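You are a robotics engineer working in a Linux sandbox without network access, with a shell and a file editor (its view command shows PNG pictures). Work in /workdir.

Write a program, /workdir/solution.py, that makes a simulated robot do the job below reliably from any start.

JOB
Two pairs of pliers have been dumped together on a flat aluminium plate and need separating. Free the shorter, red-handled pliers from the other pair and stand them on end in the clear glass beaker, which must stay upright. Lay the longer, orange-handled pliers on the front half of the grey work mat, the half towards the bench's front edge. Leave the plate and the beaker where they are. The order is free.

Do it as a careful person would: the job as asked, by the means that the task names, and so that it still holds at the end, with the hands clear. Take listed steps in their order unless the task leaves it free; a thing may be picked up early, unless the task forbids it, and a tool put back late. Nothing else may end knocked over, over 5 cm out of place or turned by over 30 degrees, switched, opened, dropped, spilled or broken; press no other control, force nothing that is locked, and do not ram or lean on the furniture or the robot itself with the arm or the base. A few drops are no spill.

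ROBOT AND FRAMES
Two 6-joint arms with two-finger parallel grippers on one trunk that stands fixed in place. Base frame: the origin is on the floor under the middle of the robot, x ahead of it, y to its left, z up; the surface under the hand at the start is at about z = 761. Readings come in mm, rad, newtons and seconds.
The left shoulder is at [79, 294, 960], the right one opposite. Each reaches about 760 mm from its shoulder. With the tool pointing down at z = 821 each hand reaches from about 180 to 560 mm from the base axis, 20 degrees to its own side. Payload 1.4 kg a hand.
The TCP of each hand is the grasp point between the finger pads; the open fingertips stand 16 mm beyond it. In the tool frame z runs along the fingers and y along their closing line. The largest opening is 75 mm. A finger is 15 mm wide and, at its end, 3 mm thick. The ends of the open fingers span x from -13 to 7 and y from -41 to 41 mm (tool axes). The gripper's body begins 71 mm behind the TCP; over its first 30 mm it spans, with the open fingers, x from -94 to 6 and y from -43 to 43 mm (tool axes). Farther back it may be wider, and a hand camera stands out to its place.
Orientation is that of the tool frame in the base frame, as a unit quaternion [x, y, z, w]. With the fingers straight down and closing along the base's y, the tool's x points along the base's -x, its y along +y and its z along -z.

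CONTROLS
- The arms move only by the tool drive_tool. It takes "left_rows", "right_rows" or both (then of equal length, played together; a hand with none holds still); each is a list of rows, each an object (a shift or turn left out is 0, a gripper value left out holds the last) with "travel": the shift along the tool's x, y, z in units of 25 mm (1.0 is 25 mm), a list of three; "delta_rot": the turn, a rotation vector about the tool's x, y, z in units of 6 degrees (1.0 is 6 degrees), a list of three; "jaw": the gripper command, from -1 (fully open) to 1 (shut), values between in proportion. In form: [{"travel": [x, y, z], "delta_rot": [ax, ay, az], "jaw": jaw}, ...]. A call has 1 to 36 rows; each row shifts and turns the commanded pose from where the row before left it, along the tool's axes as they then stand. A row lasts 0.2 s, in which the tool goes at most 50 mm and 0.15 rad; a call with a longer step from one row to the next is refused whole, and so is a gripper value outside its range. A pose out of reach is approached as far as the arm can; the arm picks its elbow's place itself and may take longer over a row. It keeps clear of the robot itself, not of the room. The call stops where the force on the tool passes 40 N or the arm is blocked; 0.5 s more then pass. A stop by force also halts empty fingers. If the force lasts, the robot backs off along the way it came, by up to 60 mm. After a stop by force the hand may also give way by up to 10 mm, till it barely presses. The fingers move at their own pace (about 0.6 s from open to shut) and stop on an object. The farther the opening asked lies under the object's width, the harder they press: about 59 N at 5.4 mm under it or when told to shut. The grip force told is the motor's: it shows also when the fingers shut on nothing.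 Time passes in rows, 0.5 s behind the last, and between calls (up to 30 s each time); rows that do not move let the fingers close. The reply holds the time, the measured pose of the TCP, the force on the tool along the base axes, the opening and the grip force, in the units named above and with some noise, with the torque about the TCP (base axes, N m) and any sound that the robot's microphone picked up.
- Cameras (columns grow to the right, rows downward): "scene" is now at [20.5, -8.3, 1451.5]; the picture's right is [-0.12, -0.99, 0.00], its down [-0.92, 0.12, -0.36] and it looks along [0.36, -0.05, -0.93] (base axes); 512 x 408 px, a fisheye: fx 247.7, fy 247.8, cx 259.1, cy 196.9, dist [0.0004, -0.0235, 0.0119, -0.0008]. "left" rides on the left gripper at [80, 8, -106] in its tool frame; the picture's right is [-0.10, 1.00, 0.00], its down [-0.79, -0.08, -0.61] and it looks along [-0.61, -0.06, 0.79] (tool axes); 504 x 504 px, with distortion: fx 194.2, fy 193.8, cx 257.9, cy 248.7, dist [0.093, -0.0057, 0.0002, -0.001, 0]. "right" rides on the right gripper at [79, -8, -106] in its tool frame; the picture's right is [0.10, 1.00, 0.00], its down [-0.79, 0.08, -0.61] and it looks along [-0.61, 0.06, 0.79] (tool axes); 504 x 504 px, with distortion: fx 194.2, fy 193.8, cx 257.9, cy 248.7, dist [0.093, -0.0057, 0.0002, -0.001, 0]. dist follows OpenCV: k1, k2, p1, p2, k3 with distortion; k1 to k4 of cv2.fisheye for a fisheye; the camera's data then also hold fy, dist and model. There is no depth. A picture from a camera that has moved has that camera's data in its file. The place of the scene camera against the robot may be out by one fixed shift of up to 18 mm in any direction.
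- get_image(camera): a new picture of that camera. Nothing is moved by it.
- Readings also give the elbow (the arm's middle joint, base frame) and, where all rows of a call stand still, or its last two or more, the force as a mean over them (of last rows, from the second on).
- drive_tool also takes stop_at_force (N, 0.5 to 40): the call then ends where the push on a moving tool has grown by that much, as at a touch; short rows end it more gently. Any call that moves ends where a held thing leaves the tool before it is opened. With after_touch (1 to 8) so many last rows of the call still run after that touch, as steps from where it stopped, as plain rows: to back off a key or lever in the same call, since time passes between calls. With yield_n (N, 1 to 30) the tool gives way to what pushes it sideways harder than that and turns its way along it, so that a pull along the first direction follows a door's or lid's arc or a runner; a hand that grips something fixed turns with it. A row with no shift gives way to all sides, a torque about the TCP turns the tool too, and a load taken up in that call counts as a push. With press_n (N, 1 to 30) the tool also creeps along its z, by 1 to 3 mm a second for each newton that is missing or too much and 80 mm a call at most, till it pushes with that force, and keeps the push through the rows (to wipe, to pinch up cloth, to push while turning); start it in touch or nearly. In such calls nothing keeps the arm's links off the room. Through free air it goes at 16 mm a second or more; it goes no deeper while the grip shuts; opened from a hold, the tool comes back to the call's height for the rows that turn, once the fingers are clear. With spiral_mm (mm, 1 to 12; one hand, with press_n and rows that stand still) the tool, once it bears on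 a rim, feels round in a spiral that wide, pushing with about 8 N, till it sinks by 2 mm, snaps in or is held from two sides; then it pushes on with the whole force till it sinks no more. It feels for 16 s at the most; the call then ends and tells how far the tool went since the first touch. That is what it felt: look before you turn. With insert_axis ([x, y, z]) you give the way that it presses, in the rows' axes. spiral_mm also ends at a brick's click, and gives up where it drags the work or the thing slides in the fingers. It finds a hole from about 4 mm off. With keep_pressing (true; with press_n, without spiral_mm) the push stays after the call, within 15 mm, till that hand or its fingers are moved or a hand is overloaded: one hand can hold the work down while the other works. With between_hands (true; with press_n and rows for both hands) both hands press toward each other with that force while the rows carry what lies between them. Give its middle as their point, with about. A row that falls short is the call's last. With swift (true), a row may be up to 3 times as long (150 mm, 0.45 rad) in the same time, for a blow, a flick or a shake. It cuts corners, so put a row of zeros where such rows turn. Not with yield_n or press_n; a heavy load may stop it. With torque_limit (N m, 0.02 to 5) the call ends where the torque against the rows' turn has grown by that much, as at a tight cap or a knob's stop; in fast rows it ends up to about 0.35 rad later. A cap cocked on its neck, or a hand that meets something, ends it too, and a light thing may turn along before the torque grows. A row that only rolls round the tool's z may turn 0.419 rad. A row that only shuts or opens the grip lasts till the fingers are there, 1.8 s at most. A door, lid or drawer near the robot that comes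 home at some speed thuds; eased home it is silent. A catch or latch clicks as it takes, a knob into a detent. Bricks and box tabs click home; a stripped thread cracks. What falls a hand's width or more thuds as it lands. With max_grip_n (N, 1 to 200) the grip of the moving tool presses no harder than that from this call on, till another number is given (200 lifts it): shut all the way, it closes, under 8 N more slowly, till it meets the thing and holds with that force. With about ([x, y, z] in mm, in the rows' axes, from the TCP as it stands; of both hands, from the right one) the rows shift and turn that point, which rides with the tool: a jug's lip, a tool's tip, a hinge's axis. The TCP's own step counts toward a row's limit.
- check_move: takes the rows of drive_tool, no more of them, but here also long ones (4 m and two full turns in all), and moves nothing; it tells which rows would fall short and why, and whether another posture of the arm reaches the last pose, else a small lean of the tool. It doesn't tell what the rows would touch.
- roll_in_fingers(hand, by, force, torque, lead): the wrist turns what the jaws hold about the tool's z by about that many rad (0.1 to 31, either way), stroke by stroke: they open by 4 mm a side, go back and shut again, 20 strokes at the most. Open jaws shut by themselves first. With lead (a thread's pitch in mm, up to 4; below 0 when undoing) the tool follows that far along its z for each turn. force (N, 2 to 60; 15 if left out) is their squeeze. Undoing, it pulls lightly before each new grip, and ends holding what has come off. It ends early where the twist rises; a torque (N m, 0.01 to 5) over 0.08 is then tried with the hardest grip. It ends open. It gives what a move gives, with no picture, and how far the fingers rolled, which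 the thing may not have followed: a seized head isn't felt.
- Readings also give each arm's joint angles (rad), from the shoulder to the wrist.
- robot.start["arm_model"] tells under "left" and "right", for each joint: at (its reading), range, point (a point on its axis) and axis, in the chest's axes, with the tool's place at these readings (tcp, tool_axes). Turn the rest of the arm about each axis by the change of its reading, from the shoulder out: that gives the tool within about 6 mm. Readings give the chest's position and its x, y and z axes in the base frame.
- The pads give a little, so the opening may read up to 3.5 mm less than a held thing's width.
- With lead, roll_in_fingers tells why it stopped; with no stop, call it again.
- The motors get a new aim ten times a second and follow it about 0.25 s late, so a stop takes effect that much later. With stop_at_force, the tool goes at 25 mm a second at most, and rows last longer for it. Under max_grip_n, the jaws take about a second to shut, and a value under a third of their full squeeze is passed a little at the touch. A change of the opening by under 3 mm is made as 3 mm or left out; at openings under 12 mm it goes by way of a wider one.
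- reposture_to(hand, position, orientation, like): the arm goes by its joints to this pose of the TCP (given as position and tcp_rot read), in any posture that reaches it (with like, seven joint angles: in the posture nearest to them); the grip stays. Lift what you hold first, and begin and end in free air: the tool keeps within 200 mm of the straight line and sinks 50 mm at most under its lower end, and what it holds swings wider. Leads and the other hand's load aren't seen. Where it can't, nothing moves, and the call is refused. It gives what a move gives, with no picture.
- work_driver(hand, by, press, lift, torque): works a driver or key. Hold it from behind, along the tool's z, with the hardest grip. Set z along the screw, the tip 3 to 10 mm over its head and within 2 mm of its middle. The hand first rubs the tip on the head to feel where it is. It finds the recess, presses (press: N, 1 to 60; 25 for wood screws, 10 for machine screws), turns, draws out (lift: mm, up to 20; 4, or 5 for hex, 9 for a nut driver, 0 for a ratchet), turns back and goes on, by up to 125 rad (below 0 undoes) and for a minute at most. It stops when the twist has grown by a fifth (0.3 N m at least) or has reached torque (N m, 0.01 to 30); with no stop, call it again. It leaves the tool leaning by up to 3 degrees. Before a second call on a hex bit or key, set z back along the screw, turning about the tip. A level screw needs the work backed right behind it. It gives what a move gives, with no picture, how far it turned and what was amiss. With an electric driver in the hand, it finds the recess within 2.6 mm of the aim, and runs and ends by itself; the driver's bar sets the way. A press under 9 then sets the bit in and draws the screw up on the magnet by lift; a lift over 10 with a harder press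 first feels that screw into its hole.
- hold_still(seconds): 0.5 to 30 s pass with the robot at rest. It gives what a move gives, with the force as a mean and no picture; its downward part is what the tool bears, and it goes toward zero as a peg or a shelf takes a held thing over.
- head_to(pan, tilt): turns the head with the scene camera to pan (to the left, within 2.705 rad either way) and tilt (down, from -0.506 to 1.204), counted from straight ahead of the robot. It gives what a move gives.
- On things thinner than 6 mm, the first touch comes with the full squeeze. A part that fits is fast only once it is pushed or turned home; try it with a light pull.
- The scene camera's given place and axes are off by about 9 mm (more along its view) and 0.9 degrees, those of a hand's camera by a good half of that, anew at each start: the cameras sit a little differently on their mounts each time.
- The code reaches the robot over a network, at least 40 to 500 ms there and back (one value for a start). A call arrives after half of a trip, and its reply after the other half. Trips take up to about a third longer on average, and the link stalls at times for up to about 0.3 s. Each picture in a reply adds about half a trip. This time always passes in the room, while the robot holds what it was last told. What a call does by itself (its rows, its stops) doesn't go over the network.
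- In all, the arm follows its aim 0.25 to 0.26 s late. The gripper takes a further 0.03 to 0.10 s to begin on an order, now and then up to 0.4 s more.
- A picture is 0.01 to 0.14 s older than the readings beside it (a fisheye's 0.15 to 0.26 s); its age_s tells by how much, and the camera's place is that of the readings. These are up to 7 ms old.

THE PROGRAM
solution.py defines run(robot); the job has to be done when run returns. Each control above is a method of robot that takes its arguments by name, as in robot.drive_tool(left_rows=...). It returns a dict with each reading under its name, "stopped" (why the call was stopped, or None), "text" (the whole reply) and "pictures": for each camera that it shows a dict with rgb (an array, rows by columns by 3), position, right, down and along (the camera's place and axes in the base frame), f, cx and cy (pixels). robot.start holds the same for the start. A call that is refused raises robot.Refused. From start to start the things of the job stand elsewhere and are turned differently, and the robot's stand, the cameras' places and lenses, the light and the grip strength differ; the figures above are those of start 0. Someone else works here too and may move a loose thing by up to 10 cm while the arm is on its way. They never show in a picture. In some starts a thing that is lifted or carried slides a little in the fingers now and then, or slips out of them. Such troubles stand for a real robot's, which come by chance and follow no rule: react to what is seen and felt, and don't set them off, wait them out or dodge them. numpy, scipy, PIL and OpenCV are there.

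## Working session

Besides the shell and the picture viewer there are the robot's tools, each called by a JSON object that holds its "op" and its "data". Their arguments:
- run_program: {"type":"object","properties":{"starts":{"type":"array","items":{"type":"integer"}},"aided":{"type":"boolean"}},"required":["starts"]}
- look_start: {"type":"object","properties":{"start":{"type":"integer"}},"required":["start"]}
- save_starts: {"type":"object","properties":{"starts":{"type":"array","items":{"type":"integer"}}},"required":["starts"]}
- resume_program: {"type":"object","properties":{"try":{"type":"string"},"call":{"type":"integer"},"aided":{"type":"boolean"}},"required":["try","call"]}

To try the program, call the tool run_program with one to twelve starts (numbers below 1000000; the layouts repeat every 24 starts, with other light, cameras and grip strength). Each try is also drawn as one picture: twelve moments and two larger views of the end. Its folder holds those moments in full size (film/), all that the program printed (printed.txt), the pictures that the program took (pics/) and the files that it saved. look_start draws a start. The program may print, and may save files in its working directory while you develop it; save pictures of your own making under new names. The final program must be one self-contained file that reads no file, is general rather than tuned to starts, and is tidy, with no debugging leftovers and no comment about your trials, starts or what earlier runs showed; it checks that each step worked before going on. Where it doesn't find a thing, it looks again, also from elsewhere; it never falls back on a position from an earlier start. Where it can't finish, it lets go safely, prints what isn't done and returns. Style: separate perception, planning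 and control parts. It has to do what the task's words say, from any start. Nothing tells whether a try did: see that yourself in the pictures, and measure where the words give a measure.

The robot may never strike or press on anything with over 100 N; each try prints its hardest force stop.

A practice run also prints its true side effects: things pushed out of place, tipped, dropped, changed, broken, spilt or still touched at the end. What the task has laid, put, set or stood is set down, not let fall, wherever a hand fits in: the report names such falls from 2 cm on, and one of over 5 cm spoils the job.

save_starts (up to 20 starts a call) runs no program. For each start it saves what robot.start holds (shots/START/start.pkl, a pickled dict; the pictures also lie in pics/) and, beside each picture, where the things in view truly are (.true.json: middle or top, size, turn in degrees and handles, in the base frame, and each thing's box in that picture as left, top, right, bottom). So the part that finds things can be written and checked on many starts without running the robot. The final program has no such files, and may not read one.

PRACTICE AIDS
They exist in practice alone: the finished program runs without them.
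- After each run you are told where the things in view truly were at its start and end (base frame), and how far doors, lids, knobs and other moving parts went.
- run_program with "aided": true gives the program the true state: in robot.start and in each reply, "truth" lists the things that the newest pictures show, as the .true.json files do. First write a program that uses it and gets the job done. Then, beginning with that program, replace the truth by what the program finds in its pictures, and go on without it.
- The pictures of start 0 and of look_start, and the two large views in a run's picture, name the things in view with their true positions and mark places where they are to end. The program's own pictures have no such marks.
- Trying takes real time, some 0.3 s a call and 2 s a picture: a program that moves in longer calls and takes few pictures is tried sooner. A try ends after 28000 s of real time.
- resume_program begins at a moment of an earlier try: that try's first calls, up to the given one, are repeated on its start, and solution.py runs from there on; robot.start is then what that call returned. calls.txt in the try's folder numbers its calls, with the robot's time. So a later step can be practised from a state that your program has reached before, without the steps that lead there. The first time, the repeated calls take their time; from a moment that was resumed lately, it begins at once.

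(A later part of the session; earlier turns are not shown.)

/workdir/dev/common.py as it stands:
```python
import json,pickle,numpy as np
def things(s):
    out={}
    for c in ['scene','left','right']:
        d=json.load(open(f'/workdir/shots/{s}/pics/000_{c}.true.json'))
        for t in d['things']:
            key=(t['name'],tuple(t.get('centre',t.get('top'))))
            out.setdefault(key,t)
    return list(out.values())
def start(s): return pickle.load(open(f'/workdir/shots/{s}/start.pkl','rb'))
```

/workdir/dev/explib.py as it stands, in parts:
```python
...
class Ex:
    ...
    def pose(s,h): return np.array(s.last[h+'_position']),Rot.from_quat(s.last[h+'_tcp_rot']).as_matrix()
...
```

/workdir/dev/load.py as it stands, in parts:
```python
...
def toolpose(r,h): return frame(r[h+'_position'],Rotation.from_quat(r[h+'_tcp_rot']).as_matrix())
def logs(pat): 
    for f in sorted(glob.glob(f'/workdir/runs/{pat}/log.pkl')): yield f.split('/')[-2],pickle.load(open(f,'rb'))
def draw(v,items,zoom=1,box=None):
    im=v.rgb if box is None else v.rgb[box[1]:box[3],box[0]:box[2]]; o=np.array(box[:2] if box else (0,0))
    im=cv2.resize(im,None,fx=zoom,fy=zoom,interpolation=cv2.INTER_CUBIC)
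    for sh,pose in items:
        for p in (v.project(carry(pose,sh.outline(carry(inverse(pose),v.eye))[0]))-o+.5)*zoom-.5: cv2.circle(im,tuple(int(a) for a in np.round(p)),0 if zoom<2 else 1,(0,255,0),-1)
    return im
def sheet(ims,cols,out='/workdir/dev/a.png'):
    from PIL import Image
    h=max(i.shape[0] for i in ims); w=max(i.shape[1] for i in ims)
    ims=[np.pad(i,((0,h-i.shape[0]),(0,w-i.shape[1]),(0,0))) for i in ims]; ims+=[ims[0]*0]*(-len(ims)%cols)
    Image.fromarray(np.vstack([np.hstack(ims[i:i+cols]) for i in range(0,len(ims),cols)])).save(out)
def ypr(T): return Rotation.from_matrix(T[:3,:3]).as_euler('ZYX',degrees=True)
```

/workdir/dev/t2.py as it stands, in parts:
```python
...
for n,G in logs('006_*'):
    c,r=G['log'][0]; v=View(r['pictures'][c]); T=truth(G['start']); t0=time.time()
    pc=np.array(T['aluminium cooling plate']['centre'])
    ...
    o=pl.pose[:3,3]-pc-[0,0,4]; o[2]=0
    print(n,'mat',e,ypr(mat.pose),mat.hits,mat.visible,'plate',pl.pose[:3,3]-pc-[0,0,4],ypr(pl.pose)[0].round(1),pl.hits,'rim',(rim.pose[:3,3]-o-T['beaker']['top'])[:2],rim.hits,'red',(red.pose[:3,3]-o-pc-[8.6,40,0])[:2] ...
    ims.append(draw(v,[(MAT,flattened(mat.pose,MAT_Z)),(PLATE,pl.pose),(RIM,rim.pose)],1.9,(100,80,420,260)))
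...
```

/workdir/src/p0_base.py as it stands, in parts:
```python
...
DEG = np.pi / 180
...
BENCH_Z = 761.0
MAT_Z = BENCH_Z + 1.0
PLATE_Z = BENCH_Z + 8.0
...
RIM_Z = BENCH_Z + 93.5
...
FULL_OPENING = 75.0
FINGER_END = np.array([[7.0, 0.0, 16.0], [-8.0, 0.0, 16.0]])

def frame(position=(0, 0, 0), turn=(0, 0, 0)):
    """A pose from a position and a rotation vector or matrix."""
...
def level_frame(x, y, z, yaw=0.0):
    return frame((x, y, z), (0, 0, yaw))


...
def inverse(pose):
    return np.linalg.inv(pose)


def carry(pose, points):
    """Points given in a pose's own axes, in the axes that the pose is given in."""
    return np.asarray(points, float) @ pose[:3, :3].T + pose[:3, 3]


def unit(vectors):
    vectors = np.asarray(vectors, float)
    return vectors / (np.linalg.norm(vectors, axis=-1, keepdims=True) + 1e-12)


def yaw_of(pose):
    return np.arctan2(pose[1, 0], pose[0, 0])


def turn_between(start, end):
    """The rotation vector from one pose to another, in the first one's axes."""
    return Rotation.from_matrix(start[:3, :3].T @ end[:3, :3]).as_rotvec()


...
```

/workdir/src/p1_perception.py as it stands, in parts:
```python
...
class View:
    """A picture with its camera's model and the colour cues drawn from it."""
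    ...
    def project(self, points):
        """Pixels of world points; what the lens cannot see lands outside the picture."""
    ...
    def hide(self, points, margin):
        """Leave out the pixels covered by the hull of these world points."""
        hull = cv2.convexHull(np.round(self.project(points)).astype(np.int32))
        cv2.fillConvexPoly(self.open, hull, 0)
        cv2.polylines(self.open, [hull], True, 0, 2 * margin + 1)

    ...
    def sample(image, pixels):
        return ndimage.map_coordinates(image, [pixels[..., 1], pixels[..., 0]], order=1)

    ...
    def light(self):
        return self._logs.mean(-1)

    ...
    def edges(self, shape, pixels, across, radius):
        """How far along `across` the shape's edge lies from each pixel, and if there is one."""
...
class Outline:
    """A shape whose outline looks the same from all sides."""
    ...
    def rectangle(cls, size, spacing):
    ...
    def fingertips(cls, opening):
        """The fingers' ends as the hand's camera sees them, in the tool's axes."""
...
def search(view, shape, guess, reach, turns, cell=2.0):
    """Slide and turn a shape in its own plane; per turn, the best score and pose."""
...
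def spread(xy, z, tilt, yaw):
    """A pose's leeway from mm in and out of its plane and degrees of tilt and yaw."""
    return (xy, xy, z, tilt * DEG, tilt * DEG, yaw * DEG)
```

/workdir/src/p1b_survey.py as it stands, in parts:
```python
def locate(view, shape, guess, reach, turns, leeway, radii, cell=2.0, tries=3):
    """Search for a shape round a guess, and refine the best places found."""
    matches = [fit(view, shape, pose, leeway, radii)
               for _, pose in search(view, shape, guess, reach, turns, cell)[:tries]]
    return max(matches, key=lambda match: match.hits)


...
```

View /workdir/dev/a.png

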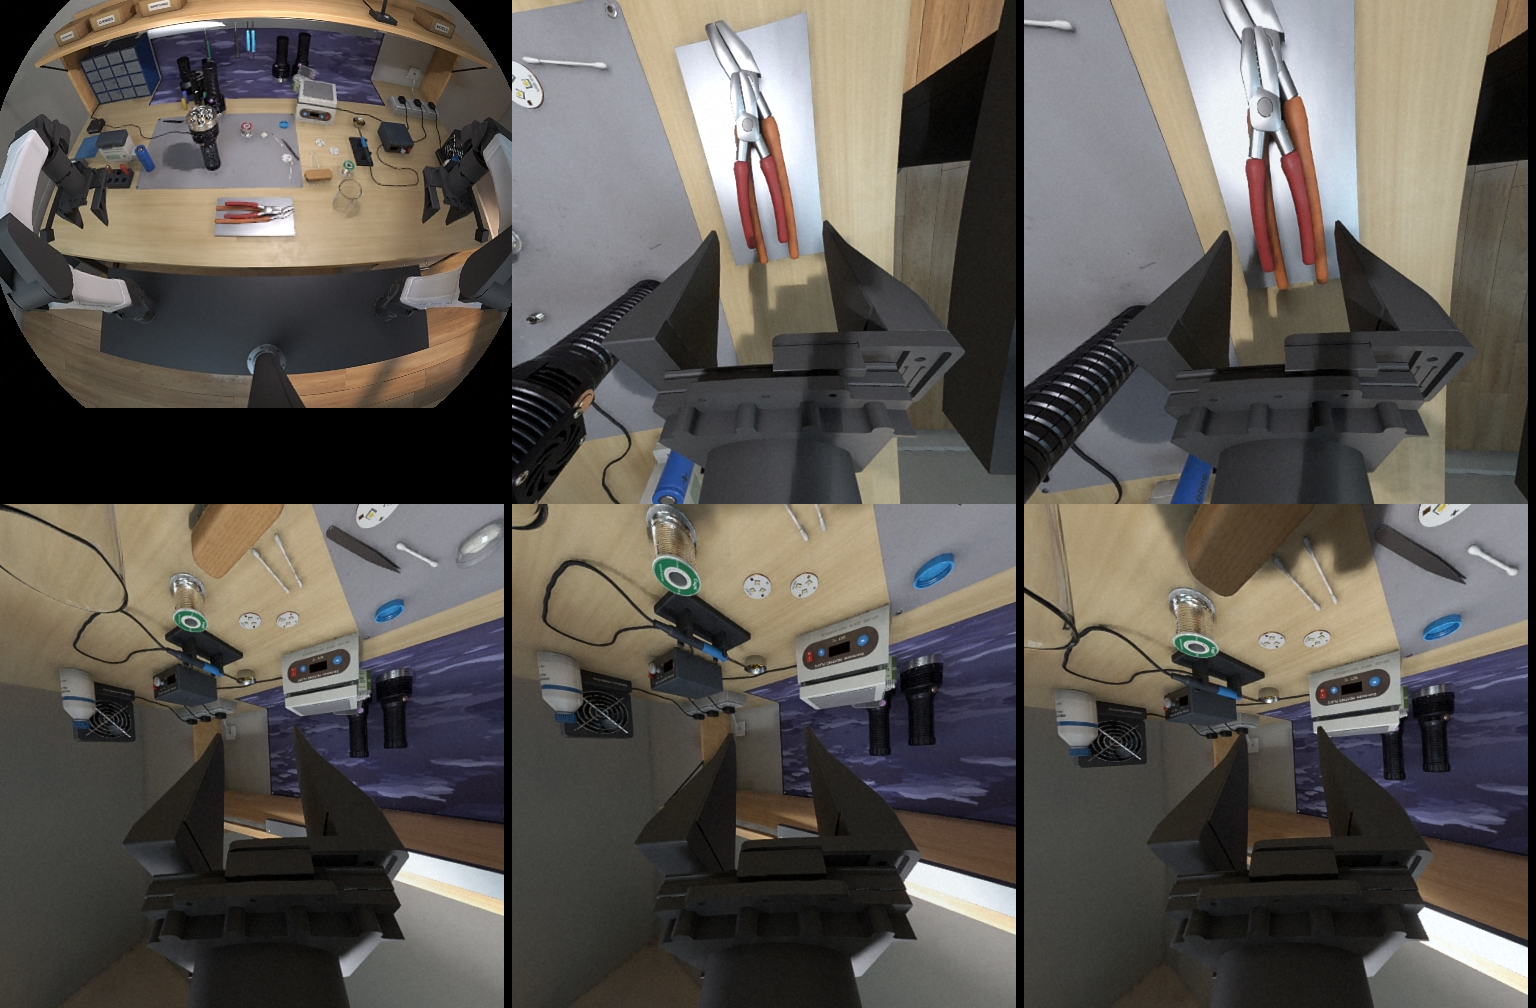

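```bash
cd /workdir/dev; cat >> load.py <<'E'
from common import things
def beaker_xy(s):
    T={t['name']:t for t in things(s%24)}
    return np.array(T['beaker']['top'][:2]) if 'beaker' in T else np.array(T['lab beaker']['centre'][:2]) if 'lab beaker' in T else np.array([np.nan]*2)
def plate_c(s): return np.array([t for t in things(s%24) if t['name'].startswith('alum')][0]['centre'])
def num(n): return int(n.split('start')[1])
E
sed -i "s/(rim.pose\[:3,3\]-o-T\['beaker'\]\['top'\])\[:2\]/(rim.pose[:3,3]-o)[:2]-beaker_xy(num(n))/" t2.py; python t2.py; python -c "
from load import *
for s in range(24): print(s,plate_c(s)[:2],beaker_xy(s),end=' | ')"
```

```text
006_start0 mat [ -6.7 -23.3  -0.5] [-0.9  0.2  0.7] 101 152 plate [-3.   9.6  0.8] -1.4 113 rim [-1.  -2.5] 68 red [4.8 3.6] -93.0 92 org [2.8 2.6] -90.0 82 2.1
006_start1 mat [  3.8 -34.6   2. ] [ 0.4 -0.   0.5] 105 152 plate [10.3 -7.8  0.7] 0.4 115 rim [-1.1 -1.7] 69 red [4.  2.8] -90.0 94 org [0.5 2.6] -89.0 75 1.9
006_start11 mat [ -5.8 -42.9  -6.3] [-0.2  1.   0.6] 102 152 plate [  0.2 -12.5   0.6] -0.9 114 rim [-0.1 -0.3] 58 red [4.5 1.6] -91.0 90 org [ 3.  -0.1] -89.0 81 1.5
006_start15 mat [ 13.  -49.9  -4.9] [ 0.1  0.7 -0.1] 105 152 plate [ 21.3 -22.4   0. ] -0.1 115 rim [-2.2  4.3] 68 red [ 2.3 -1.6] -91.0 90 org [ 1.  -1.1] -89.0 81 2.5
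006_start16 mat [  4.5 -36.5 -12.3] [-0.   1.4  0.4] 105 152 plate [10.3 -8.   0.7] -0.4 115 rim [-0.3  0.3] 60 red [4.4 0.7] -91.0 93 org [ 3. -0.] -88.0 79 2.3
006_start17 mat [-17.1 -30.8  -2. ] [0.5 0.3 0.9] 101 152 plate [-11.   -5.8   0.7] 0.3 108 rim [ 5.2 -6.7] 56 red [4.7 4.1] -90.0 92 org [2.1 3.1] -89.0 80 2.5
006_start19 mat [ -3.6 -43.7  -3.5] [0.7 0.4 0.1] 105 152 plate [  5.2 -19.3   0.2] 0.3 115 rim [1.1 2.7] 71 red [2.5 1.1] -91.0 92 org [ 1.1 -0.8] -89.0 80 2.5
006_start2 mat [-14.6 -32.9   5.6] [ 0.1 -0.5  0.1] 104 152 plate [-9.  -4.6  0.8] 0.3 104 rim [ 5.4 -7.9] 69 red [3.8 5.4] -91.0 93 org [2.  4.3] -89.0 83 2.7
006_start20 mat [-22.9 -53.9  -5.1] [0.3 0.5 0. ] 106 152 plate [-18.  -25.7   0.8] 0.1 111 rim [ 0.4 -1.5] 66 red [5.1 3.3] -91.0 94 org [2.5 2.4] -89.0 80 2.2
006_start4 mat [ -9.5 -42.2  -4.3] [0.7 0.5 0.3] 106 152 plate [ -3.2 -16.    0.8] 0.2 111 rim [ 5.1 -2.3] 70 red [4.1 3.3] -90.0 94 org [2.9 2.5] -88.0 84 2.3
006_start7 mat [-15.  -34.  -13.7] [-0.5  1.4  0.9] 108 152 plate [-8.9 -3.5  0.8] -0.7 115 rim [-2.9 -0.3] 70 red [3.2 0.9] -92.0 91 org [1.4 0.5] -90.0 82 1.3
006_start9 mat [-12.8 -11.5   4.7] [ 0.9 -0.4  0.7] 104 152 plate [-4.8 11.2  0.7] 1.3 116 rim [ 1.9 -2.9] 72 red [2.5 3.1] -90.0 94 org [-0.3  2. ] -88.0 83 2.9
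0 [320.  80.] [ 350. -191.] | 1 [420.  30.] [ 321. -173.] | 2 [320. 130.] [ 383. -226.] | 3 [320. 130.] [ 317. -147.] | 4 [370.  30.] [ 412. -258.] | 5 [370.  80.] [ 338. -135.] | 6 [370.  80.] [ 293. -127.] | 7 [320.  30.] [ 271. -194.] | 8 [370.  30.] [ 381. -206.] | 9 [370. 130.] [ 305. -120.] | 10 [370.  80.] [ 400. -258.] | 11 [420. 130.] [446. -98.] | 12 [420.  80.] [ 326. -238.] | 13 [370.  80.] [ 356. -254.] | 14 [320.  80.] [ 348. -168.] | 15 [370.  30.] [ 353. -290.] | 16 [420.  30.] [ 444. -166.] | 17 [370. 130.] [ 349. -267.] | 18 [370.  80.] [ 338. -186.] | 19 [320. 130.] [ 291. -134.] | 20 [370.  30.] [ 289. -189.] | 21 [370.  80.] [ 407. -186.] | 22 [420.  30.] [ 333. -209.] | 23 [420.  30.] [ 395. -165.] | 
```

View /workdir/dev/a.png

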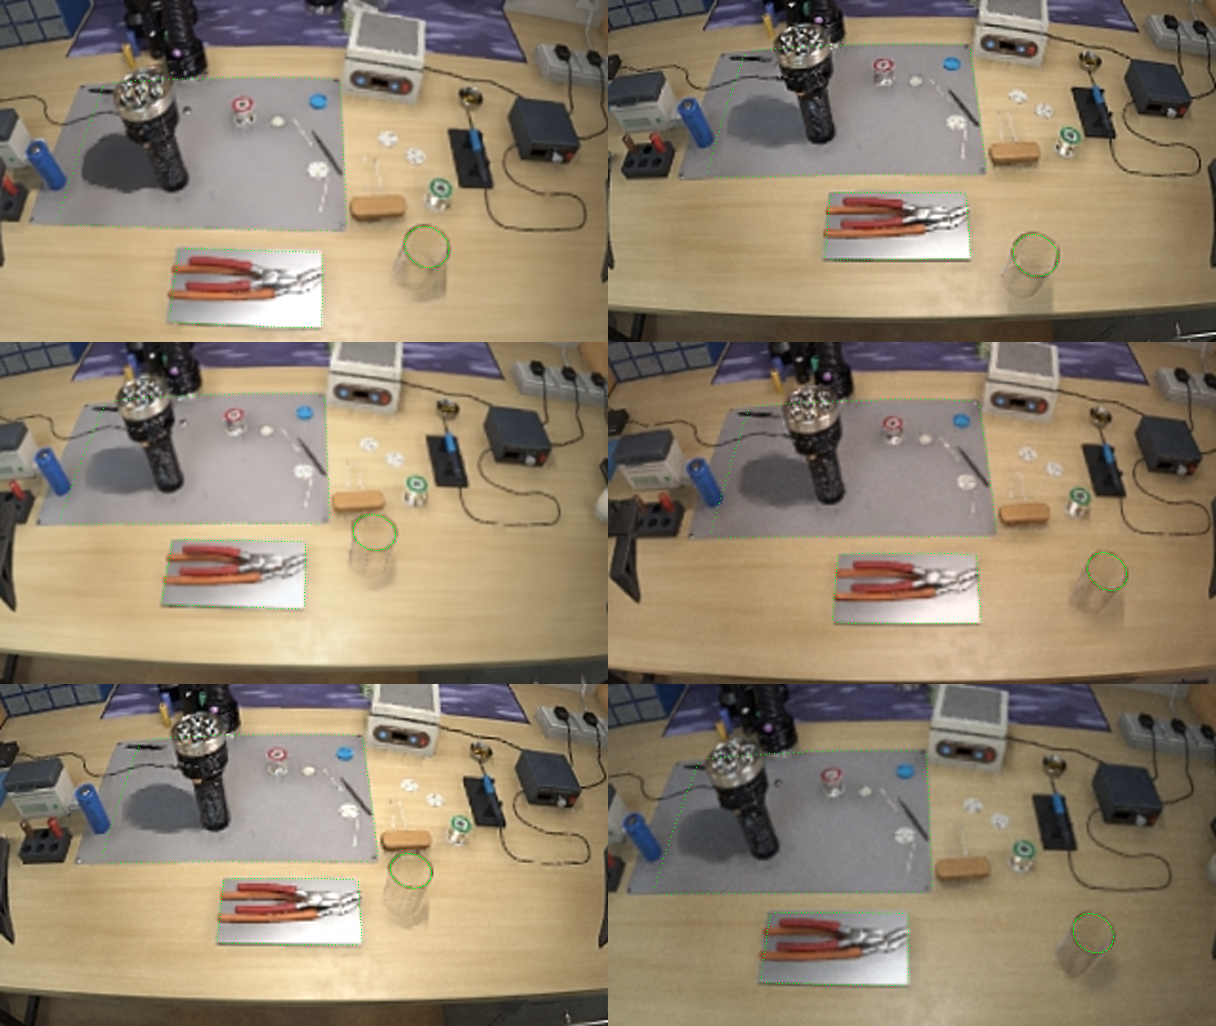

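```bash
cd /workdir/dev; cat > t3.py <<'E'
from load import *
from scipy.optimize import least_squares
res=[]
for n,G in logs('006_*'):
    c,r=G['log'][0]; v=View(r['pictures'][c]); pc=plate_c(num(n)); P0=v.pose.copy()
    M=Outline.rectangle((390,600),12)
    mat=locate(v,M,level_frame(650,200,MAT_Z),(200,250),np.arange(-12,13,2)*DEG,spread(15,12,1,3),(4,3,2,2),cell=3)
    pl=locate(v,PLATE,level_frame(380,50,PLATE_Z),(200,300),np.arange(-90,90,4)*DEG,spread(10,5,.3,5),(3,2,2),cell=3)
    rim=locate(v,RIM,level_frame(380,0,RIM_Z),(200,450),[0],spread(5,2,.3,.01),(2,1.5),cell=2)
    obs=[]
    for sh,m in((M,mat),(PLATE,pl),(RIM,rim)):
        px=v.project(carry(m.pose,sh.points)); al=unit(v.project(carry(m.pose,sh.points+np.cross(sh.normals,UP)))-px); ac=al[:,::-1]*(1,-1)
        ac*=np.sign((ac*(v.project(carry(m.pose,sh.points+sh.normals))-px)).sum(1))[:,None]
        s,f,_=v.edges(sh,px,ac,3); obs.append(((px+s[:,None]*ac)[f],ac[f],sh.points[f]))
    b=beaker_xy(num(n))
    def R(x):
        v.pose=P0@frame(x[:3],x[3:6]/500); out=[]
        W=[obs[0][2]*[x[8]/390,x[9]/600,0]+[pc[0]+x[6],pc[1]+x[7],762],obs[1][2]+[pc[0],pc[1],769],obs[2][2]+[*b,RIM_Z]]
        return np.r_[np.concatenate([((v.project(w)-o[0])*o[1]).sum(1) for w,o in zip(W,obs)]),x[:6]/10]
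    s=least_squares(R,[0]*6+[305,135,390,600],loss='cauchy',f_scale=.4); print(n,s.x,mat.hits,mat.visible); res.append(s.x)
print(np.mean(res,0),np.std(res,0))
E
python t3.py
```

```text
006_start0 [  6.4  -0.8  13.5   0.4   1.4  -9.1 292.  134.8 371.5 595.1] 140 164
006_start1 [-11.2   0.9   8.6  -6.    2.8   0.4 289.5 136.2 367.7 593.9] 140 164
006_start11 [ -4.6  -1.3   4.4  -0.2  -5.1  -4.7 289.3 137.5 367.8 595.6] 137 164
006_start15 [-16.6   2.6 -18.3  -9.7  -3.5   1.5 289.3 134.4 367.4 592.1] 140 164
006_start16 [ -6.6   7.5  -6.    0.3  -0.5  -2.4 288.2 136.7 365.2 594.2] 142 164
006_start17 [-19.6  -9.7  18.3  -1.5   9.1   0.1 288.7 134.4 366.9 592. ] 138 164
006_start19 [-12.4  -9.9  -4.3 -10.1  -3.3   5.3 289.9 134.5 368.4 592.2] 142 164
006_start2 [ -2.3  -4.5  28.9  -1.5  -1.9   0.9 291.8 136.1 371.6 595.1] 140 164
006_start20 [-16.2 -12.8  21.5   0.8  -4.6   2.6 291.2 135.7 369.3 594.3] 142 164
006_start4 [-16.7  -2.6  12.1  -0.8   1.9   3.7 290.1 134.4 368.2 593.3] 140 164
006_start7 [-10.2  -5.    2.8   3.5   3.7  -7.6 289.4 135.9 368.1 593.7] 141 164
006_start9 [ -2.5 -17.9  12.3 -10.9   8.9   3.8 290.  136.4 368.2 595.4] 141 164
[ -9.4  -4.5   7.8  -3.    0.7  -0.5 290.  135.6 368.4 593.9] [ 7.3  6.8 12.5  4.7  4.6  4.4  1.1  1.   1.7  1.2]
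```

```bash
cd /workdir; sed -i 's/^MAT_SIZE = .*/MAT_SIZE = (368.5, 594.0)/' src/p0_base.py
cat > src/p1b_survey.py <<'E'
def locate(view, shape, guess, reach, turns, leeway, radii, cell=2.0, tries=3):
    """Search for a shape round a guess, and refine the best places found."""
    matches = [fit(view, shape, pose, leeway, radii)
               for _, pose in search(view, shape, guess, reach, turns, cell)[:tries]]
    return max(matches, key=lambda match: match.hits)


def flattened(pose, z):
    return level_frame(pose[0, 3], pose[1, 3], z, yaw_of(pose))


def find_fingers(view, tool, opening):
    """Where the hand's camera sees its own fingers; `tool` is where they should be."""
    shape = Outline.fingertips(opening)
    starts = [tool @ frame((0.8 * up, side, 0.6 * up)) for up in (-10, 0, 10) for side in (-5, 0, 5)]
    matches = [fit(view, shape, tool, spread(8, 8, 0.01, 0.01), (6, 4, 2, 2), start) for start in starts]
    return max(matches, key=lambda match: match.hits)


def hide_gripper(view, tool, opening):
    finger = np.array([(7, 0, 16), (-8, 0, 16), (7, 3, 16), (7, 0, -58), (2, 27, -58),
                       (-94, 0, -65), (-94, 20, -65)]) + (0, opening / 2, 0)
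    body = [(x, y, z) for x in (6, -94) for y in (-55, 55) for z in (-66, -100)]
    for part in (finger, finger * (1, -1, 1), body):
        view.hide(carry(tool, part), 3)


E
cat > dev/t4.py <<'E'
from load import *
import time,sys
ims=[]
for n,G in logs('00[67]_*'):
    pc=plate_c(num(n)); P=level_frame(pc[0],pc[1],PLATE_Z)
    for c,r in [x for x in G['log'] if x[0]=='left' and x[1]['left_gripper_width']>74][:2]:
        v=View(r['pictures'][c]); T=toolpose(r,c); w=r['left_gripper_width']; t0=time.time()
        f=find_fingers(v,T,w); H=f.pose; hide_gripper(v,H,w)
        m=locate(v,PLATE,P,50,np.arange(-8,9,4)*DEG,spread(20,15,4,4),(14,8,4,2,2))
        C=P@inverse(m.pose); v.pose=C@v.pose; H=C@H
        red=locate(v,RED,level_frame(pc[0],pc[1]+40,786,-np.pi/2),40,np.arange(-12,13,4)*DEG,spread(8,8,6,5),(8,5,3,2,2))
        print(n[4:],carry(inverse(T),f.pose[:3,3]),f.hits,'plate',m.hits,m.visible,'off',H[:3,3]-T[:3,3],np.degrees(turn_between(T,H)),'red',red.pose[:3,3]-[*pc[:2],0],ypr(red.pose),red.hits,red.visible,round(time.time()-t0,1))
    im=draw(v,[(PLATE,P),(RED,red.pose),(Outline.fingertips(w),H)]); im[v.open<.5]//=2; im[v.open<.5,2]+=60; ims.append(im[:400,60:460])
sheet(ims[:8],4)
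E
cd dev; python t4.py
```

```text
start0 [ 4.6 -0.4 -4.7] 40 plate 102 109 off [ 0.9  6.7 -3.1] [-4.5 -1.9 -1.2] red [  8.6  39.6 788.6] [-91.5  -1.6   3.9] 94 94 0.7
start0 [ 3.9 -0.8 -3.5] 40 plate 66 70 off [ 0.1  8.7 -4.1] [-3.6 -1.7 -0.8] red [  8.   40.3 789.4] [-91.6  -1.    4.4] 91 94 0.7
start1 [-5.  -2.4  1.4] 43 plate 106 115 off [-0.6 -2.   2.6] [ 2.4 -0.8  0.7] red [  9.1  39.7 788.9] [-91.7  -2.1   5.1] 94 94 0.6
start1 [-5.5 -2.1  1.1] 42 plate 76 79 off [-0.8  0.5  3.1] [ 2.7 -0.7  0.5] red [  8.9  40.7 789.6] [-91.6  -2.8   6.6] 94 94 0.3
start11 [-10.8  -1.8  -0.2] 40 plate 105 114 off [-1.5 -0.1  0.8] [-0.4 -1.5  1.3] red [  8.9  39.5 788.9] [-91.7  -2.9   4.1] 94 94 0.7
start11 [-10.3  -1.8  -0.1] 41 plate 86 96 off [-0.9  1.2  1.5] [-0.2 -1.6  1.1] red [  8.9  39.5 790.4] [-91.9  -2.5   5.6] 92 94 0.8
start15 [-5.8 -1.2  2. ] 43 plate 103 111 off [-2.1 -1.1  3.5] [-0.4  0.5  3.9] red [  9.   39.4 789.1] [-91.9  -3.3   4.5] 94 94 0.7
start15 [-5.9 -0.9  2.1] 42 plate 95 102 off [-2.8  0.1  4.1] [-0.   0.5  4. ] red [  8.9  39.4 790.1] [-91.8  -2.1   5.8] 93 94 0.5
start16 [-3.8  0.1 -3.1] 41 plate 108 116 off [0.4 1.7 5. ] [ 2.6  0.8 -1.8] red [  9.1  40.1 788.1] [-91.7  -3.1   4.8] 94 94 0.6
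start16 [-4.3 -0.2 -3. ] 41 plate 75 80 off [-0.5  2.6  5.4] [ 2.9  0.7 -1.8] red [  8.7  40.9 788.9] [-91.6  -2.7   6.5] 94 94 0.8
start17 [ 5.5 -1.2  0.4] 44 plate 103 110 off [0.2 0.3 3.5] [ 5.4 -1.6  1.2] red [  9.4  39.2 786.9] [-91.8  -2.6   4.6] 94 94 0.6
start17 [ 5.4 -1.4  0.5] 42 plate 79 84 off [3.2 4.4 4.5] [ 3.9 -1.2  0.3] red [ 10.4  41.3 788.7] [-91.7  -2.3   5.3] 93 94 0.6
start19 [-1.8 -1.4 -1.8] 39 plate 102 112 off [1.4 0.9 4.8] [-0.7  2.  -1.7] red [  8.5  39.4 787.9] [-91.7  -1.9   3.6] 94 94 0.6
start19 [-1.4 -1.5 -2.3] 40 plate 92 96 off [2.8 2.8 6.3] [-0.8  1.9 -1.8] red [  9.1  39.4 790.3] [-91.9  -1.2   3.9] 93 94 0.7
start2 [-11.8   4.   12. ] 41 plate 103 111 off [-1.1 -2.2 -0.2] [ 1.4 -0.2  4.4] red [  9.2  39.4 784.8] [-91.9  -2.4   4.2] 94 94 0.7
start2 [-10.3   4.2   9.7] 44 plate 95 100 off [-1.8 -2.   4.1] [ 1.9 -0.3  4.4] red [  9.1  39.1 789.2] [-92.2  -1.7   4.4] 93 94 0.7
start20 [-2.  -5.3  0.1] 40 plate 103 110 off [-0.8 -3.1  2.1] [ 0.9 -0.7  3.9] red [  9.4  39.1 786.1] [-91.8  -2.4   4.6] 94 94 0.8
start20 [-2.5 -5.   1.1] 41 plate 92 101 off [-1.6 -1.   1.6] [ 1.5 -0.4  3.9] red [  8.9  39.4 789.1] [-91.9  -2.5   6.1] 90 94 0.7
start4 [ 4.7 -1.3 -6.8] 39 plate 104 113 off [-0.9  1.9 -1. ] [-1.3 -1.2  2.4] red [  8.8  39.5 789.7] [-91.9  -3.    4.2] 94 94 0.7
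start4 [ 4.5 -1.2 -6.7] 38 plate 74 77 off [-1.6  3.  -0.8] [-0.6 -1.3  2.7] red [  8.4  39.9 790.2] [-91.9  -2.2   5.8] 93 94 0.6
start7 [  2.5   1.1 -12. ] 37 plate 106 115 off [-0.8  3.4 -1.2] [-0.2 -1.   0.5] red [  8.8  39.8 790.1] [-91.6  -2.5   4.4] 94 94 0.6
start7 [  3.1   1.1 -13.9] 37 plate 76 82 off [-0.2  3.8  1.8] [-0.2 -1.1  0.5] red [  8.9  39.7 790.8] [-91.7  -2.3   6. ] 93 94 0.5
start9 [-4.6  1.7  4.7] 45 plate 100 107 off [ 0.8 -0.8  0.6] [-2.  -0.8  0.9] red [  9.1  38.9 787.7] [-91.7  -2.    3. ] 94 94 0.5
start9 [-4.5  1.6  4.5] 42 plate 78 86 off [-2.   3.6  0.8] [-0.  -0.2  1.3] red [  7.8  40.3 789. ] [-91.8  -1.1   4.2] 93 94 0.4
start5 [-6.9 -3.2  7.4] 42 plate 99 109 off [-0.3  3.2 -6.1] [-3.2 -3.1  0.2] red [  8.7  39.9 787.8] [-91.6  -1.4   4. ] 94 94 0.7
start5 [-7.3 -3.3  8.1] 42 plate 85 93 off [ 0.3  4.2 -6.4] [-3. -3.  0.] red [  8.7  39.9 789.8] [-91.7  -0.4   3.1] 89 94 0.6
```

```bash
cd /workdir/dev; cat > t5.py <<'E'
from load import *
for n,G in logs('007_*'):
    pc=plate_c(num(n)); P=level_frame(pc[0],pc[1],PLATE_Z); S=[]
    L=[x for x in G['log'] if x[0]=='left']
    for c,r in L:
        v=View(r['pictures'][c]); T=toolpose(r,c); w=r['left_gripper_width']
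        f=find_fingers(v,T,w)
        if w>74: S.append(carry(inverse(T),f.pose[:3,3]))
        H=T@frame(np.median(S,0)); hide_gripper(v,H,w)
        m=locate(v,PLATE,P,50,np.arange(-8,9,4)*DEG,spread(20,15,4,4),(14,8,4,2,2))
        C=P@inverse(m.pose); H=C@H
        print(round(w),'readz',T[2,3],carry(inverse(T),f.pose[:3,3]),f.hits,'plate',m.hits,m.visible,'off',H[:3,3]-T[:3,3],np.degrees(turn_between(T,H)),'low',carry(H,FINGER_END)[:,2].min().round(1),'F',r['left_wrist_force'])
E
python t5.py
```

```text
75 readz 909.5 [-6.9 -3.2  7.4] 42 plate 99 109 off [-0.3  3.2 -6.1] [-3.2 -3.1  0.2] low 885.6 F [4.1, -0.1, 0.1]
75 readz 849.0 [-7.3 -3.3  8.1] 42 plate 85 93 off [ 0.3  4.2 -5.9] [-3. -3.  0.] low 825.3 F [2.3, -1.1, 0.1]
11 readz 804.7 [-5.1 -2.9  5.1] 31 plate 69 68 off [ 0.5  6.7 -9.1] [-1.3 -3.3  0.8] low 777.8 F [2.1, -0.6, -1.8]
11 readz 794.8 [-4.9 -3.3  5.1] 31 plate 68 65 off [  0.1   6.6 -10.8] [ 0.  -3.4  1.4] low 766.2 F [1.4, -0.2, 3.6]
11 readz 794.2 [-5.3 -2.8  5.1] 31 plate 65 65 off [ 1.3  8.9 -8.5] [-0.9 -3.3  0.9] low 767.8 F [-1.0, 2.3, 8.8]
11 readz 793.4 [-4.  -3.4  3.6] 31 plate 67 66 off [ 1.1  6.5 -7.8] [-0.8 -3.   0.9] low 767.7 F [-2.5, 4.0, 14.3]
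10 readz 792.6 [-3.7 -2.8  3.4] 32 plate 67 67 off [ 1.2  6.4 -7. ] [-0.7 -2.9  0.9] low 767.7 F [-5.3, 8.3, 19.7]
75 readz 910.4 [-7.1 -3.3  8.5] 30 plate 87 93 off [-2.1  6.2 -4.6] [-2.2 -3.5  1.2] low 889.0 F [-0.3, 0.2, -0.8]
75 readz 848.4 [-7.2 -3.5  8.8] 36 plate 66 72 off [-0.8  5.7 -4.4] [-2.6 -3.5  1.1] low 827.2 F [1.7, -0.9, -0.8]
11 readz 804.8 [-2.5 -3.4 -0.2] 25 plate 58 59 off [ 0.1  9.  -8.6] [-0.2 -3.9  1.4] low 779.4 F [-3.4, 1.3, -1.4]
11 readz 792.4 [-1.4 -2.9 -1. ] 23 plate 58 56 off [ 1.   8.8 -6.6] [-0.8 -3.8  1.3] low 769.0 F [-0.1, 0.1, 2.8]
11 readz 791.6 [-1.9 -3.5 -0.7] 20 plate 57 57 off [ 1.1  8.8 -4.7] [-1.4 -3.9  1.1] low 770.2 F [-1.9, 0.3, 9.3]
11 readz 790.9 [-1.9 -3.  -0.6] 20 plate 58 57 off [ 1.2 10.  -5.7] [-0.6 -3.7  1.2] low 768.3 F [-3.7, 4.4, 16.4]
11 readz 789.9 [-1.2 -3.1 -1.3] 23 plate 58 57 off [ 0.8  9.8 -4.7] [-0.6 -3.6  1.2] low 768.3 F [-3.8, 6.1, 21.7]
75 readz 909.6 [-6.  -1.8  7.7] 40 plate 113 117 off [ 1.3  6.1 -2.2] [2.3 4.6 0.3] low 890.0 F [4.8, -3.5, 0.3]
75 readz 849.3 [-5.9 -1.7  6.5] 42 plate 87 95 off [ 1.5  8.8 -1.6] [1.8 4.3 0. ] low 830.3 F [-3.3, 0.9, -1.2]
11 readz 804.8 [-5.9 -1.9  7.1] 46 plate 81 82 off [ 1.9 10.1 -2.7] [1.6 4.3 0.2] low 784.7 F [2.2, -1.1, -1.2]
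11 readz 791.8 [-6.4 -2.3  7.7] 38 plate 79 81 off [ 2.3 10.2 -2.3] [1.4 4.3 0.2] low 772.1 F [0.3, -0.3, 2.3]
11 readz 790.8 [-5.  -2.   6.4] 37 plate 79 81 off [ 2.2  9.7 -1.6] [1.3 4.3 0.2] low 771.8 F [-3.3, 1.7, 8.1]
11 readz 789.9 [-4.  -1.8  4.1] 36 plate 78 81 off [ 2.4  9.9 -0.9] [1.3 4.4 0.2] low 771.6 F [-4.7, 3.1, 14.6]
11 readz 789.2 [-3.9 -1.7  4.1] 36 plate 78 81 off [ 2.4 10.4 -0.1] [1.3 4.3 0.1] low 771.6 F [-6.6, 4.0, 20.6]
75 readz 910.5 [-7.  -2.1  7.6] 33 plate 90 103 off [4.4 8.4 1.8] [-4.7  1.2  1.5] low 896.2 F [-3.8, 3.0, -0.9]
75 readz 849.0 [-4.2 -1.9  5.8] 16 plate 68 93 off [ 5.1 12.8  1.2] [-3.4  1.3  1.9] low 834.0 F [-4.1, 2.2, -0.3]
75 readz 804.0 [-5.2 -2.8 -7. ] 8 plate 66 90 off [3.5 8.1 2. ] [-5.4 -0.1  1.3] low 790.0 F [1.4, -1.2, -1.4]
75 readz 796.2 [12.7  6.8  6. ] 11 plate 66 91 off [2.9 8.3 2.8] [-5.5  0.2  1.4] low 782.9 F [-0.2, -0.1, 1.1]
75 readz 795.6 [13.   7.2  5.2] 11 plate 67 91 off [2.5 9.3 3.3] [-5.3  0.3  1.5] low 782.8 F [-1.2, 0.6, 6.6]
75 readz 794.9 [13.7  7.5  3.1] 12 plate 67 91 off [2.  8.4 4.3] [-5.7  0.3  1.3] low 783.2 F [-1.0, 0.3, 10.4]
75 readz 794.2 [13.8  7.2  3.5] 11 plate 67 91 off [2.1 8.6 5.6] [-5.8  0.3  1.2] low 783.7 F [-1.7, 0.1, 13.3]
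```

```bash
cd /workdir; sed -i 's/\[-8.0, 0.0, 16.0\]/[-12.0, 0.0, 16.0]/' src/p0_base.py
cat >> src/p1b_survey.py <<'E'
def silhouette(view, points, margin):
    """The pixels covered by the hull of these world points."""
    mask = np.zeros(view.open.shape, np.uint8)
    hull = cv2.convexHull(np.round(view.project(points)).astype(np.int32))
    cv2.fillConvexPoly(mask, hull, 1)
    cv2.polylines(mask, [hull], True, 1, 2 * margin + 1)
    return mask > 0


def bare_pixels(view, mat):
    """Where the scene camera sees nothing but bench or mat, lit or in shadow."""
    (a, b), light = view.chroma, view.light
    on_mat = silhouette(view, carry(mat, MAT.points), 2)
    usual_a, usual_b, usual_light = (np.median(image[on_mat]) for image in (a, b, light))
    bright = light - ndimage.median_filter(light, 13) > 0.13
    mat_like = ((np.abs(a - usual_a) < 0.25) & (np.abs(b - usual_b) < 0.25)
                & ~(bright & (light > usual_light + 0.1)) & (view.line < 0.85))
    wood_like = (a > 0.02) & (a < 0.3) & (b > 0.2) & (b < 0.7)
    return ((on_mat & mat_like) | wood_like) & (light > usual_light - 1.1)


def clutter_points(view, bare):
    """Points that things standing on the bench may take up, judged by their silhouettes."""
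    x, y = np.meshgrid(np.arange(130, 860, 6.0), np.arange(-560, 640, 6.0), indexing="ij")

    def covered(z):
        return view.sample(1.0 - bare, view.project(np.stack([x, y, z + 0 * x], -1))) > 0.4

    labels, _ = ndimage.label(~covered(BENCH_Z))
    bench = labels == np.bincount(labels[labels > 0]).argmax()
    standing = np.maximum.accumulate(bench, axis=0)
    points = []
    for level in range(30):
        z = BENCH_Z + 2 + 10 * level
        if level % 4 == 3:
            standing = ndimage.binary_dilation(standing)  # things may widen toward the top
        standing &= covered(z)
        points.append(np.column_stack([x[standing], y[standing], z + 0 * x[standing]]))
    return np.vstack(points)


E
cat > dev/t6.py <<'E'
from load import *
import time
ims=[]
for n,G in logs('006_*'):
    c,r=G['log'][0]; v=View(r['pictures'][c]); t0=time.time()
    pc=plate_c(num(n))
    mat=locate(v,MAT,level_frame(650,200,MAT_Z),(200,250),np.arange(-12,13,2)*DEG,spread(20,20,1.5,3),(4,3,2,2),cell=3)
    M=flattened(mat.pose,MAT_Z); v.pose=M@inverse(mat.pose)@v.pose
    pl=locate(v,PLATE,level_frame(380,50,PLATE_Z),(200,300),np.arange(-90,90,4)*DEG,spread(10,1,.3,5),(3,2,2),cell=3)
    rim=locate(v,RIM,level_frame(380,0,RIM_Z),(200,450),[0],spread(5,2,.3,.01),(2,1.5),cell=2)
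    bare=bare_pixels(v,M)|silhouette(v,carry(pl.pose,PLATE.points),3)
    P=clutter_points(v,bare)
    I=inverse(pl.pose)
    print(n,'mat',carry(I,M[:3,3]),mat.hits,'plate',pl.pose[:3,3]-pc,ypr(pl.pose)[0].round(1),pl.hits,'rim',carry(I,rim.pose[:3,3])[:2]-(beaker_xy(num(n))-pc[:2]),rim.hits,len(P),round(time.time()-t0,1))
    H=np.zeros((122,200)); np.maximum.at(H,(((P[:,0]-130)/6).round().astype(int),((P[:,1]+560)/6).round().astype(int)),P[:,2]-BENCH_Z+25)
    h=cv2.applyColorMap(np.clip(H*.8,0,255).astype(np.uint8)[::-1,::-1],cv2.COLORMAP_TURBO)[...,::-1]
    im=v.rgb.copy(); im[~bare]=im[~bare]//2+np.uint8([120,0,120])
    ims.append(np.vstack([im[80:280,60:460],cv2.resize(h,None,fx=2,fy=2,interpolation=0)]))
sheet(ims[:6],3)
E
cd dev; python t6.py
```

```text
006_start0 mat [290.3 136.2  -7.7] 132 plate [-7.1  9.8  4.3] -1.1 115 rim [2.5 1.3] 71 19794 1.7
006_start1 mat [290.2 135.5  -7.5] 134 plate [ 5.  -6.9  4.2] 0.3 114 rim [0.  0.5] 69 13330 1.3
006_start11 mat [288.7 138.2  -8. ] 132 plate [ -1.6 -13.    4.2] -1.1 114 rim [3.9 1.3] 58 11911 1.6
006_start15 mat [290.1 135.9  -8. ] 136 plate [ 25.5 -22.7   4.4] -0.2 115 rim [1.8 0.3] 67 9599 0.9
006_start16 mat [289.4 137.8  -8. ] 136 plate [ 8.6 -8.1  4.3] -0.5 114 rim [2.  1.8] 60 13038 2.0
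006_start17 mat [290.1 135.8  -8.3] 133 plate [-16.2  -6.1   4.4] 0.5 115 rim [0.9 0.1] 58 16676 2.0
006_start19 mat [290.5 136.   -8.5] 136 plate [  7.7 -18.6   4.6] 0.2 115 rim [2.2 0.2] 71 22518 2.0
006_start2 mat [290.1 135.6  -7.5] 137 plate [-15.9  -5.3   4.1] -0.0 115 rim [1.1 0. ] 70 19320 1.9
006_start20 mat [291.1 135.4  -8.1] 136 plate [-22.7 -24.1   4.3] 0.1 116 rim [1.  0.8] 70 14437 1.9
006_start4 mat [290.2 136.4  -8.2] 136 plate [ -7.3 -14.8   4.4] 0.2 116 rim [2.3 1.1] 70 17764 1.0
006_start7 mat [289.8 136.2  -7.8] 138 plate [-10.5  -3.4   4.3] -0.5 115 rim [0.6 0.6] 70 18855 2.0
006_start9 mat [290.8 134.3  -6.8] 134 plate [-9.2 10.3  4. ] 1.2 114 rim [-1.8  1.1] 72 13960 1.8
```

View /workdir/dev/a.png

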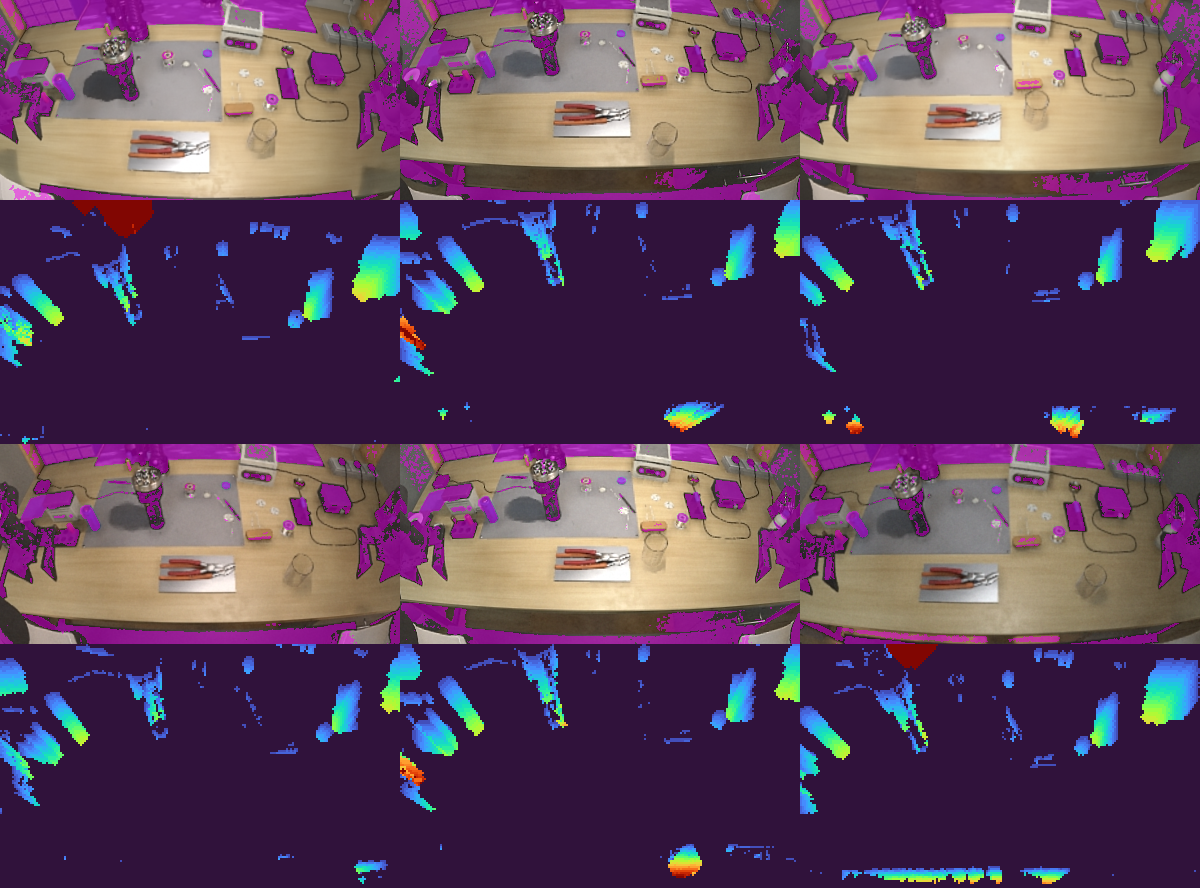

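```bash
cd /workdir; python - <<'E'
import re
s=open('src/p1b_survey.py').read()
i=s.index('def bare_pixels'); s=s[:i]+'''def bare_pixels(view, mat):
    """Where the scene camera sees nothing but bench or mat, lit or in shadow."""
    (a, b), light = view.chroma, view.light
    on_mat = silhouette(view, carry(mat, MAT.points), 2)
    usual_a, usual_b, usual_light = (np.median(image[on_mat]) for image in (a, b, light))
    mat_like = on_mat & (np.abs(a - usual_a) < 0.25) & (np.abs(b - usual_b) < 0.25)
    wood_like = (a > 0.02) & (a < 0.28) & (b > 0.2) & (b < 0.7)
    speckled = np.abs(light - ndimage.median_filter(light, 7)) > 0.11
    pale = on_mat & (light - ndimage.median_filter(light, 21) > 0.16) & (light > usual_light + 0.15)
    taken = ~(mat_like | wood_like) | speckled | pale | (light < usual_light - 1.1)
    return cv2.morphologyEx(taken.astype(np.uint8), cv2.MORPH_CLOSE, np.ones((5, 5))) == 0


def clutter_points(view, bare):
    """Points that things standing on the bench may take up, judged by their silhouettes."""
    x, y = np.meshgrid(np.arange(130, 860, 6.0), np.arange(-560, 640, 6.0), indexing="ij")

    def seen(image, z):
        return view.sample(image, view.project(np.stack([x, y, z + 0 * x], -1)))

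    lit = bare & (view.light > np.median(view.light[bare]) - 0.5)
    front_edge = x[np.argmax(seen(1.0 * lit, BENCH_Z).mean(1) > 0.6), 0]
    standing = x > front_edge + 20
    points = []
    for level in range(30):
        z = BENCH_Z + 2 + 10 * level
        if level % 4 == 3:
            standing = ndimage.binary_dilation(standing)  # things may widen toward the top
        standing &= seen(1.0 * bare, z) < 0.6
        points.append(np.column_stack([x[standing], y[standing], z + 0 * x[standing]]))
    return np.vstack(points)


'''
open('src/p1b_survey.py','w').write(s)
E
cd dev; sed -i 's/^    print(n,.mat.*/    F=P[np.hypot(*(P[:,:2]-pl.pose[:2,3]-[203,148]).T)<80]; print(n,len(P),F[:,2].max(),end=" | ")/; s/sheet(ims\[:6\],3)/sheet(ims[::2],3)/' t6.py; python t6.py
```

```text
006_start0 63802 1053.0 | 006_start1 47420 1053.0 | 006_start11 36972 1053.0 | 006_start15 47936 1053.0 | 006_start16 48003 1053.0 | 006_start17 53339 1053.0 | 006_start19 66098 1053.0 | 006_start2 58521 1053.0 | 006_start20 64490 1053.0 | 006_start4 67834 1053.0 | 006_start7 72405 1053.0 | 006_start9 48818 1053.0 | 
```

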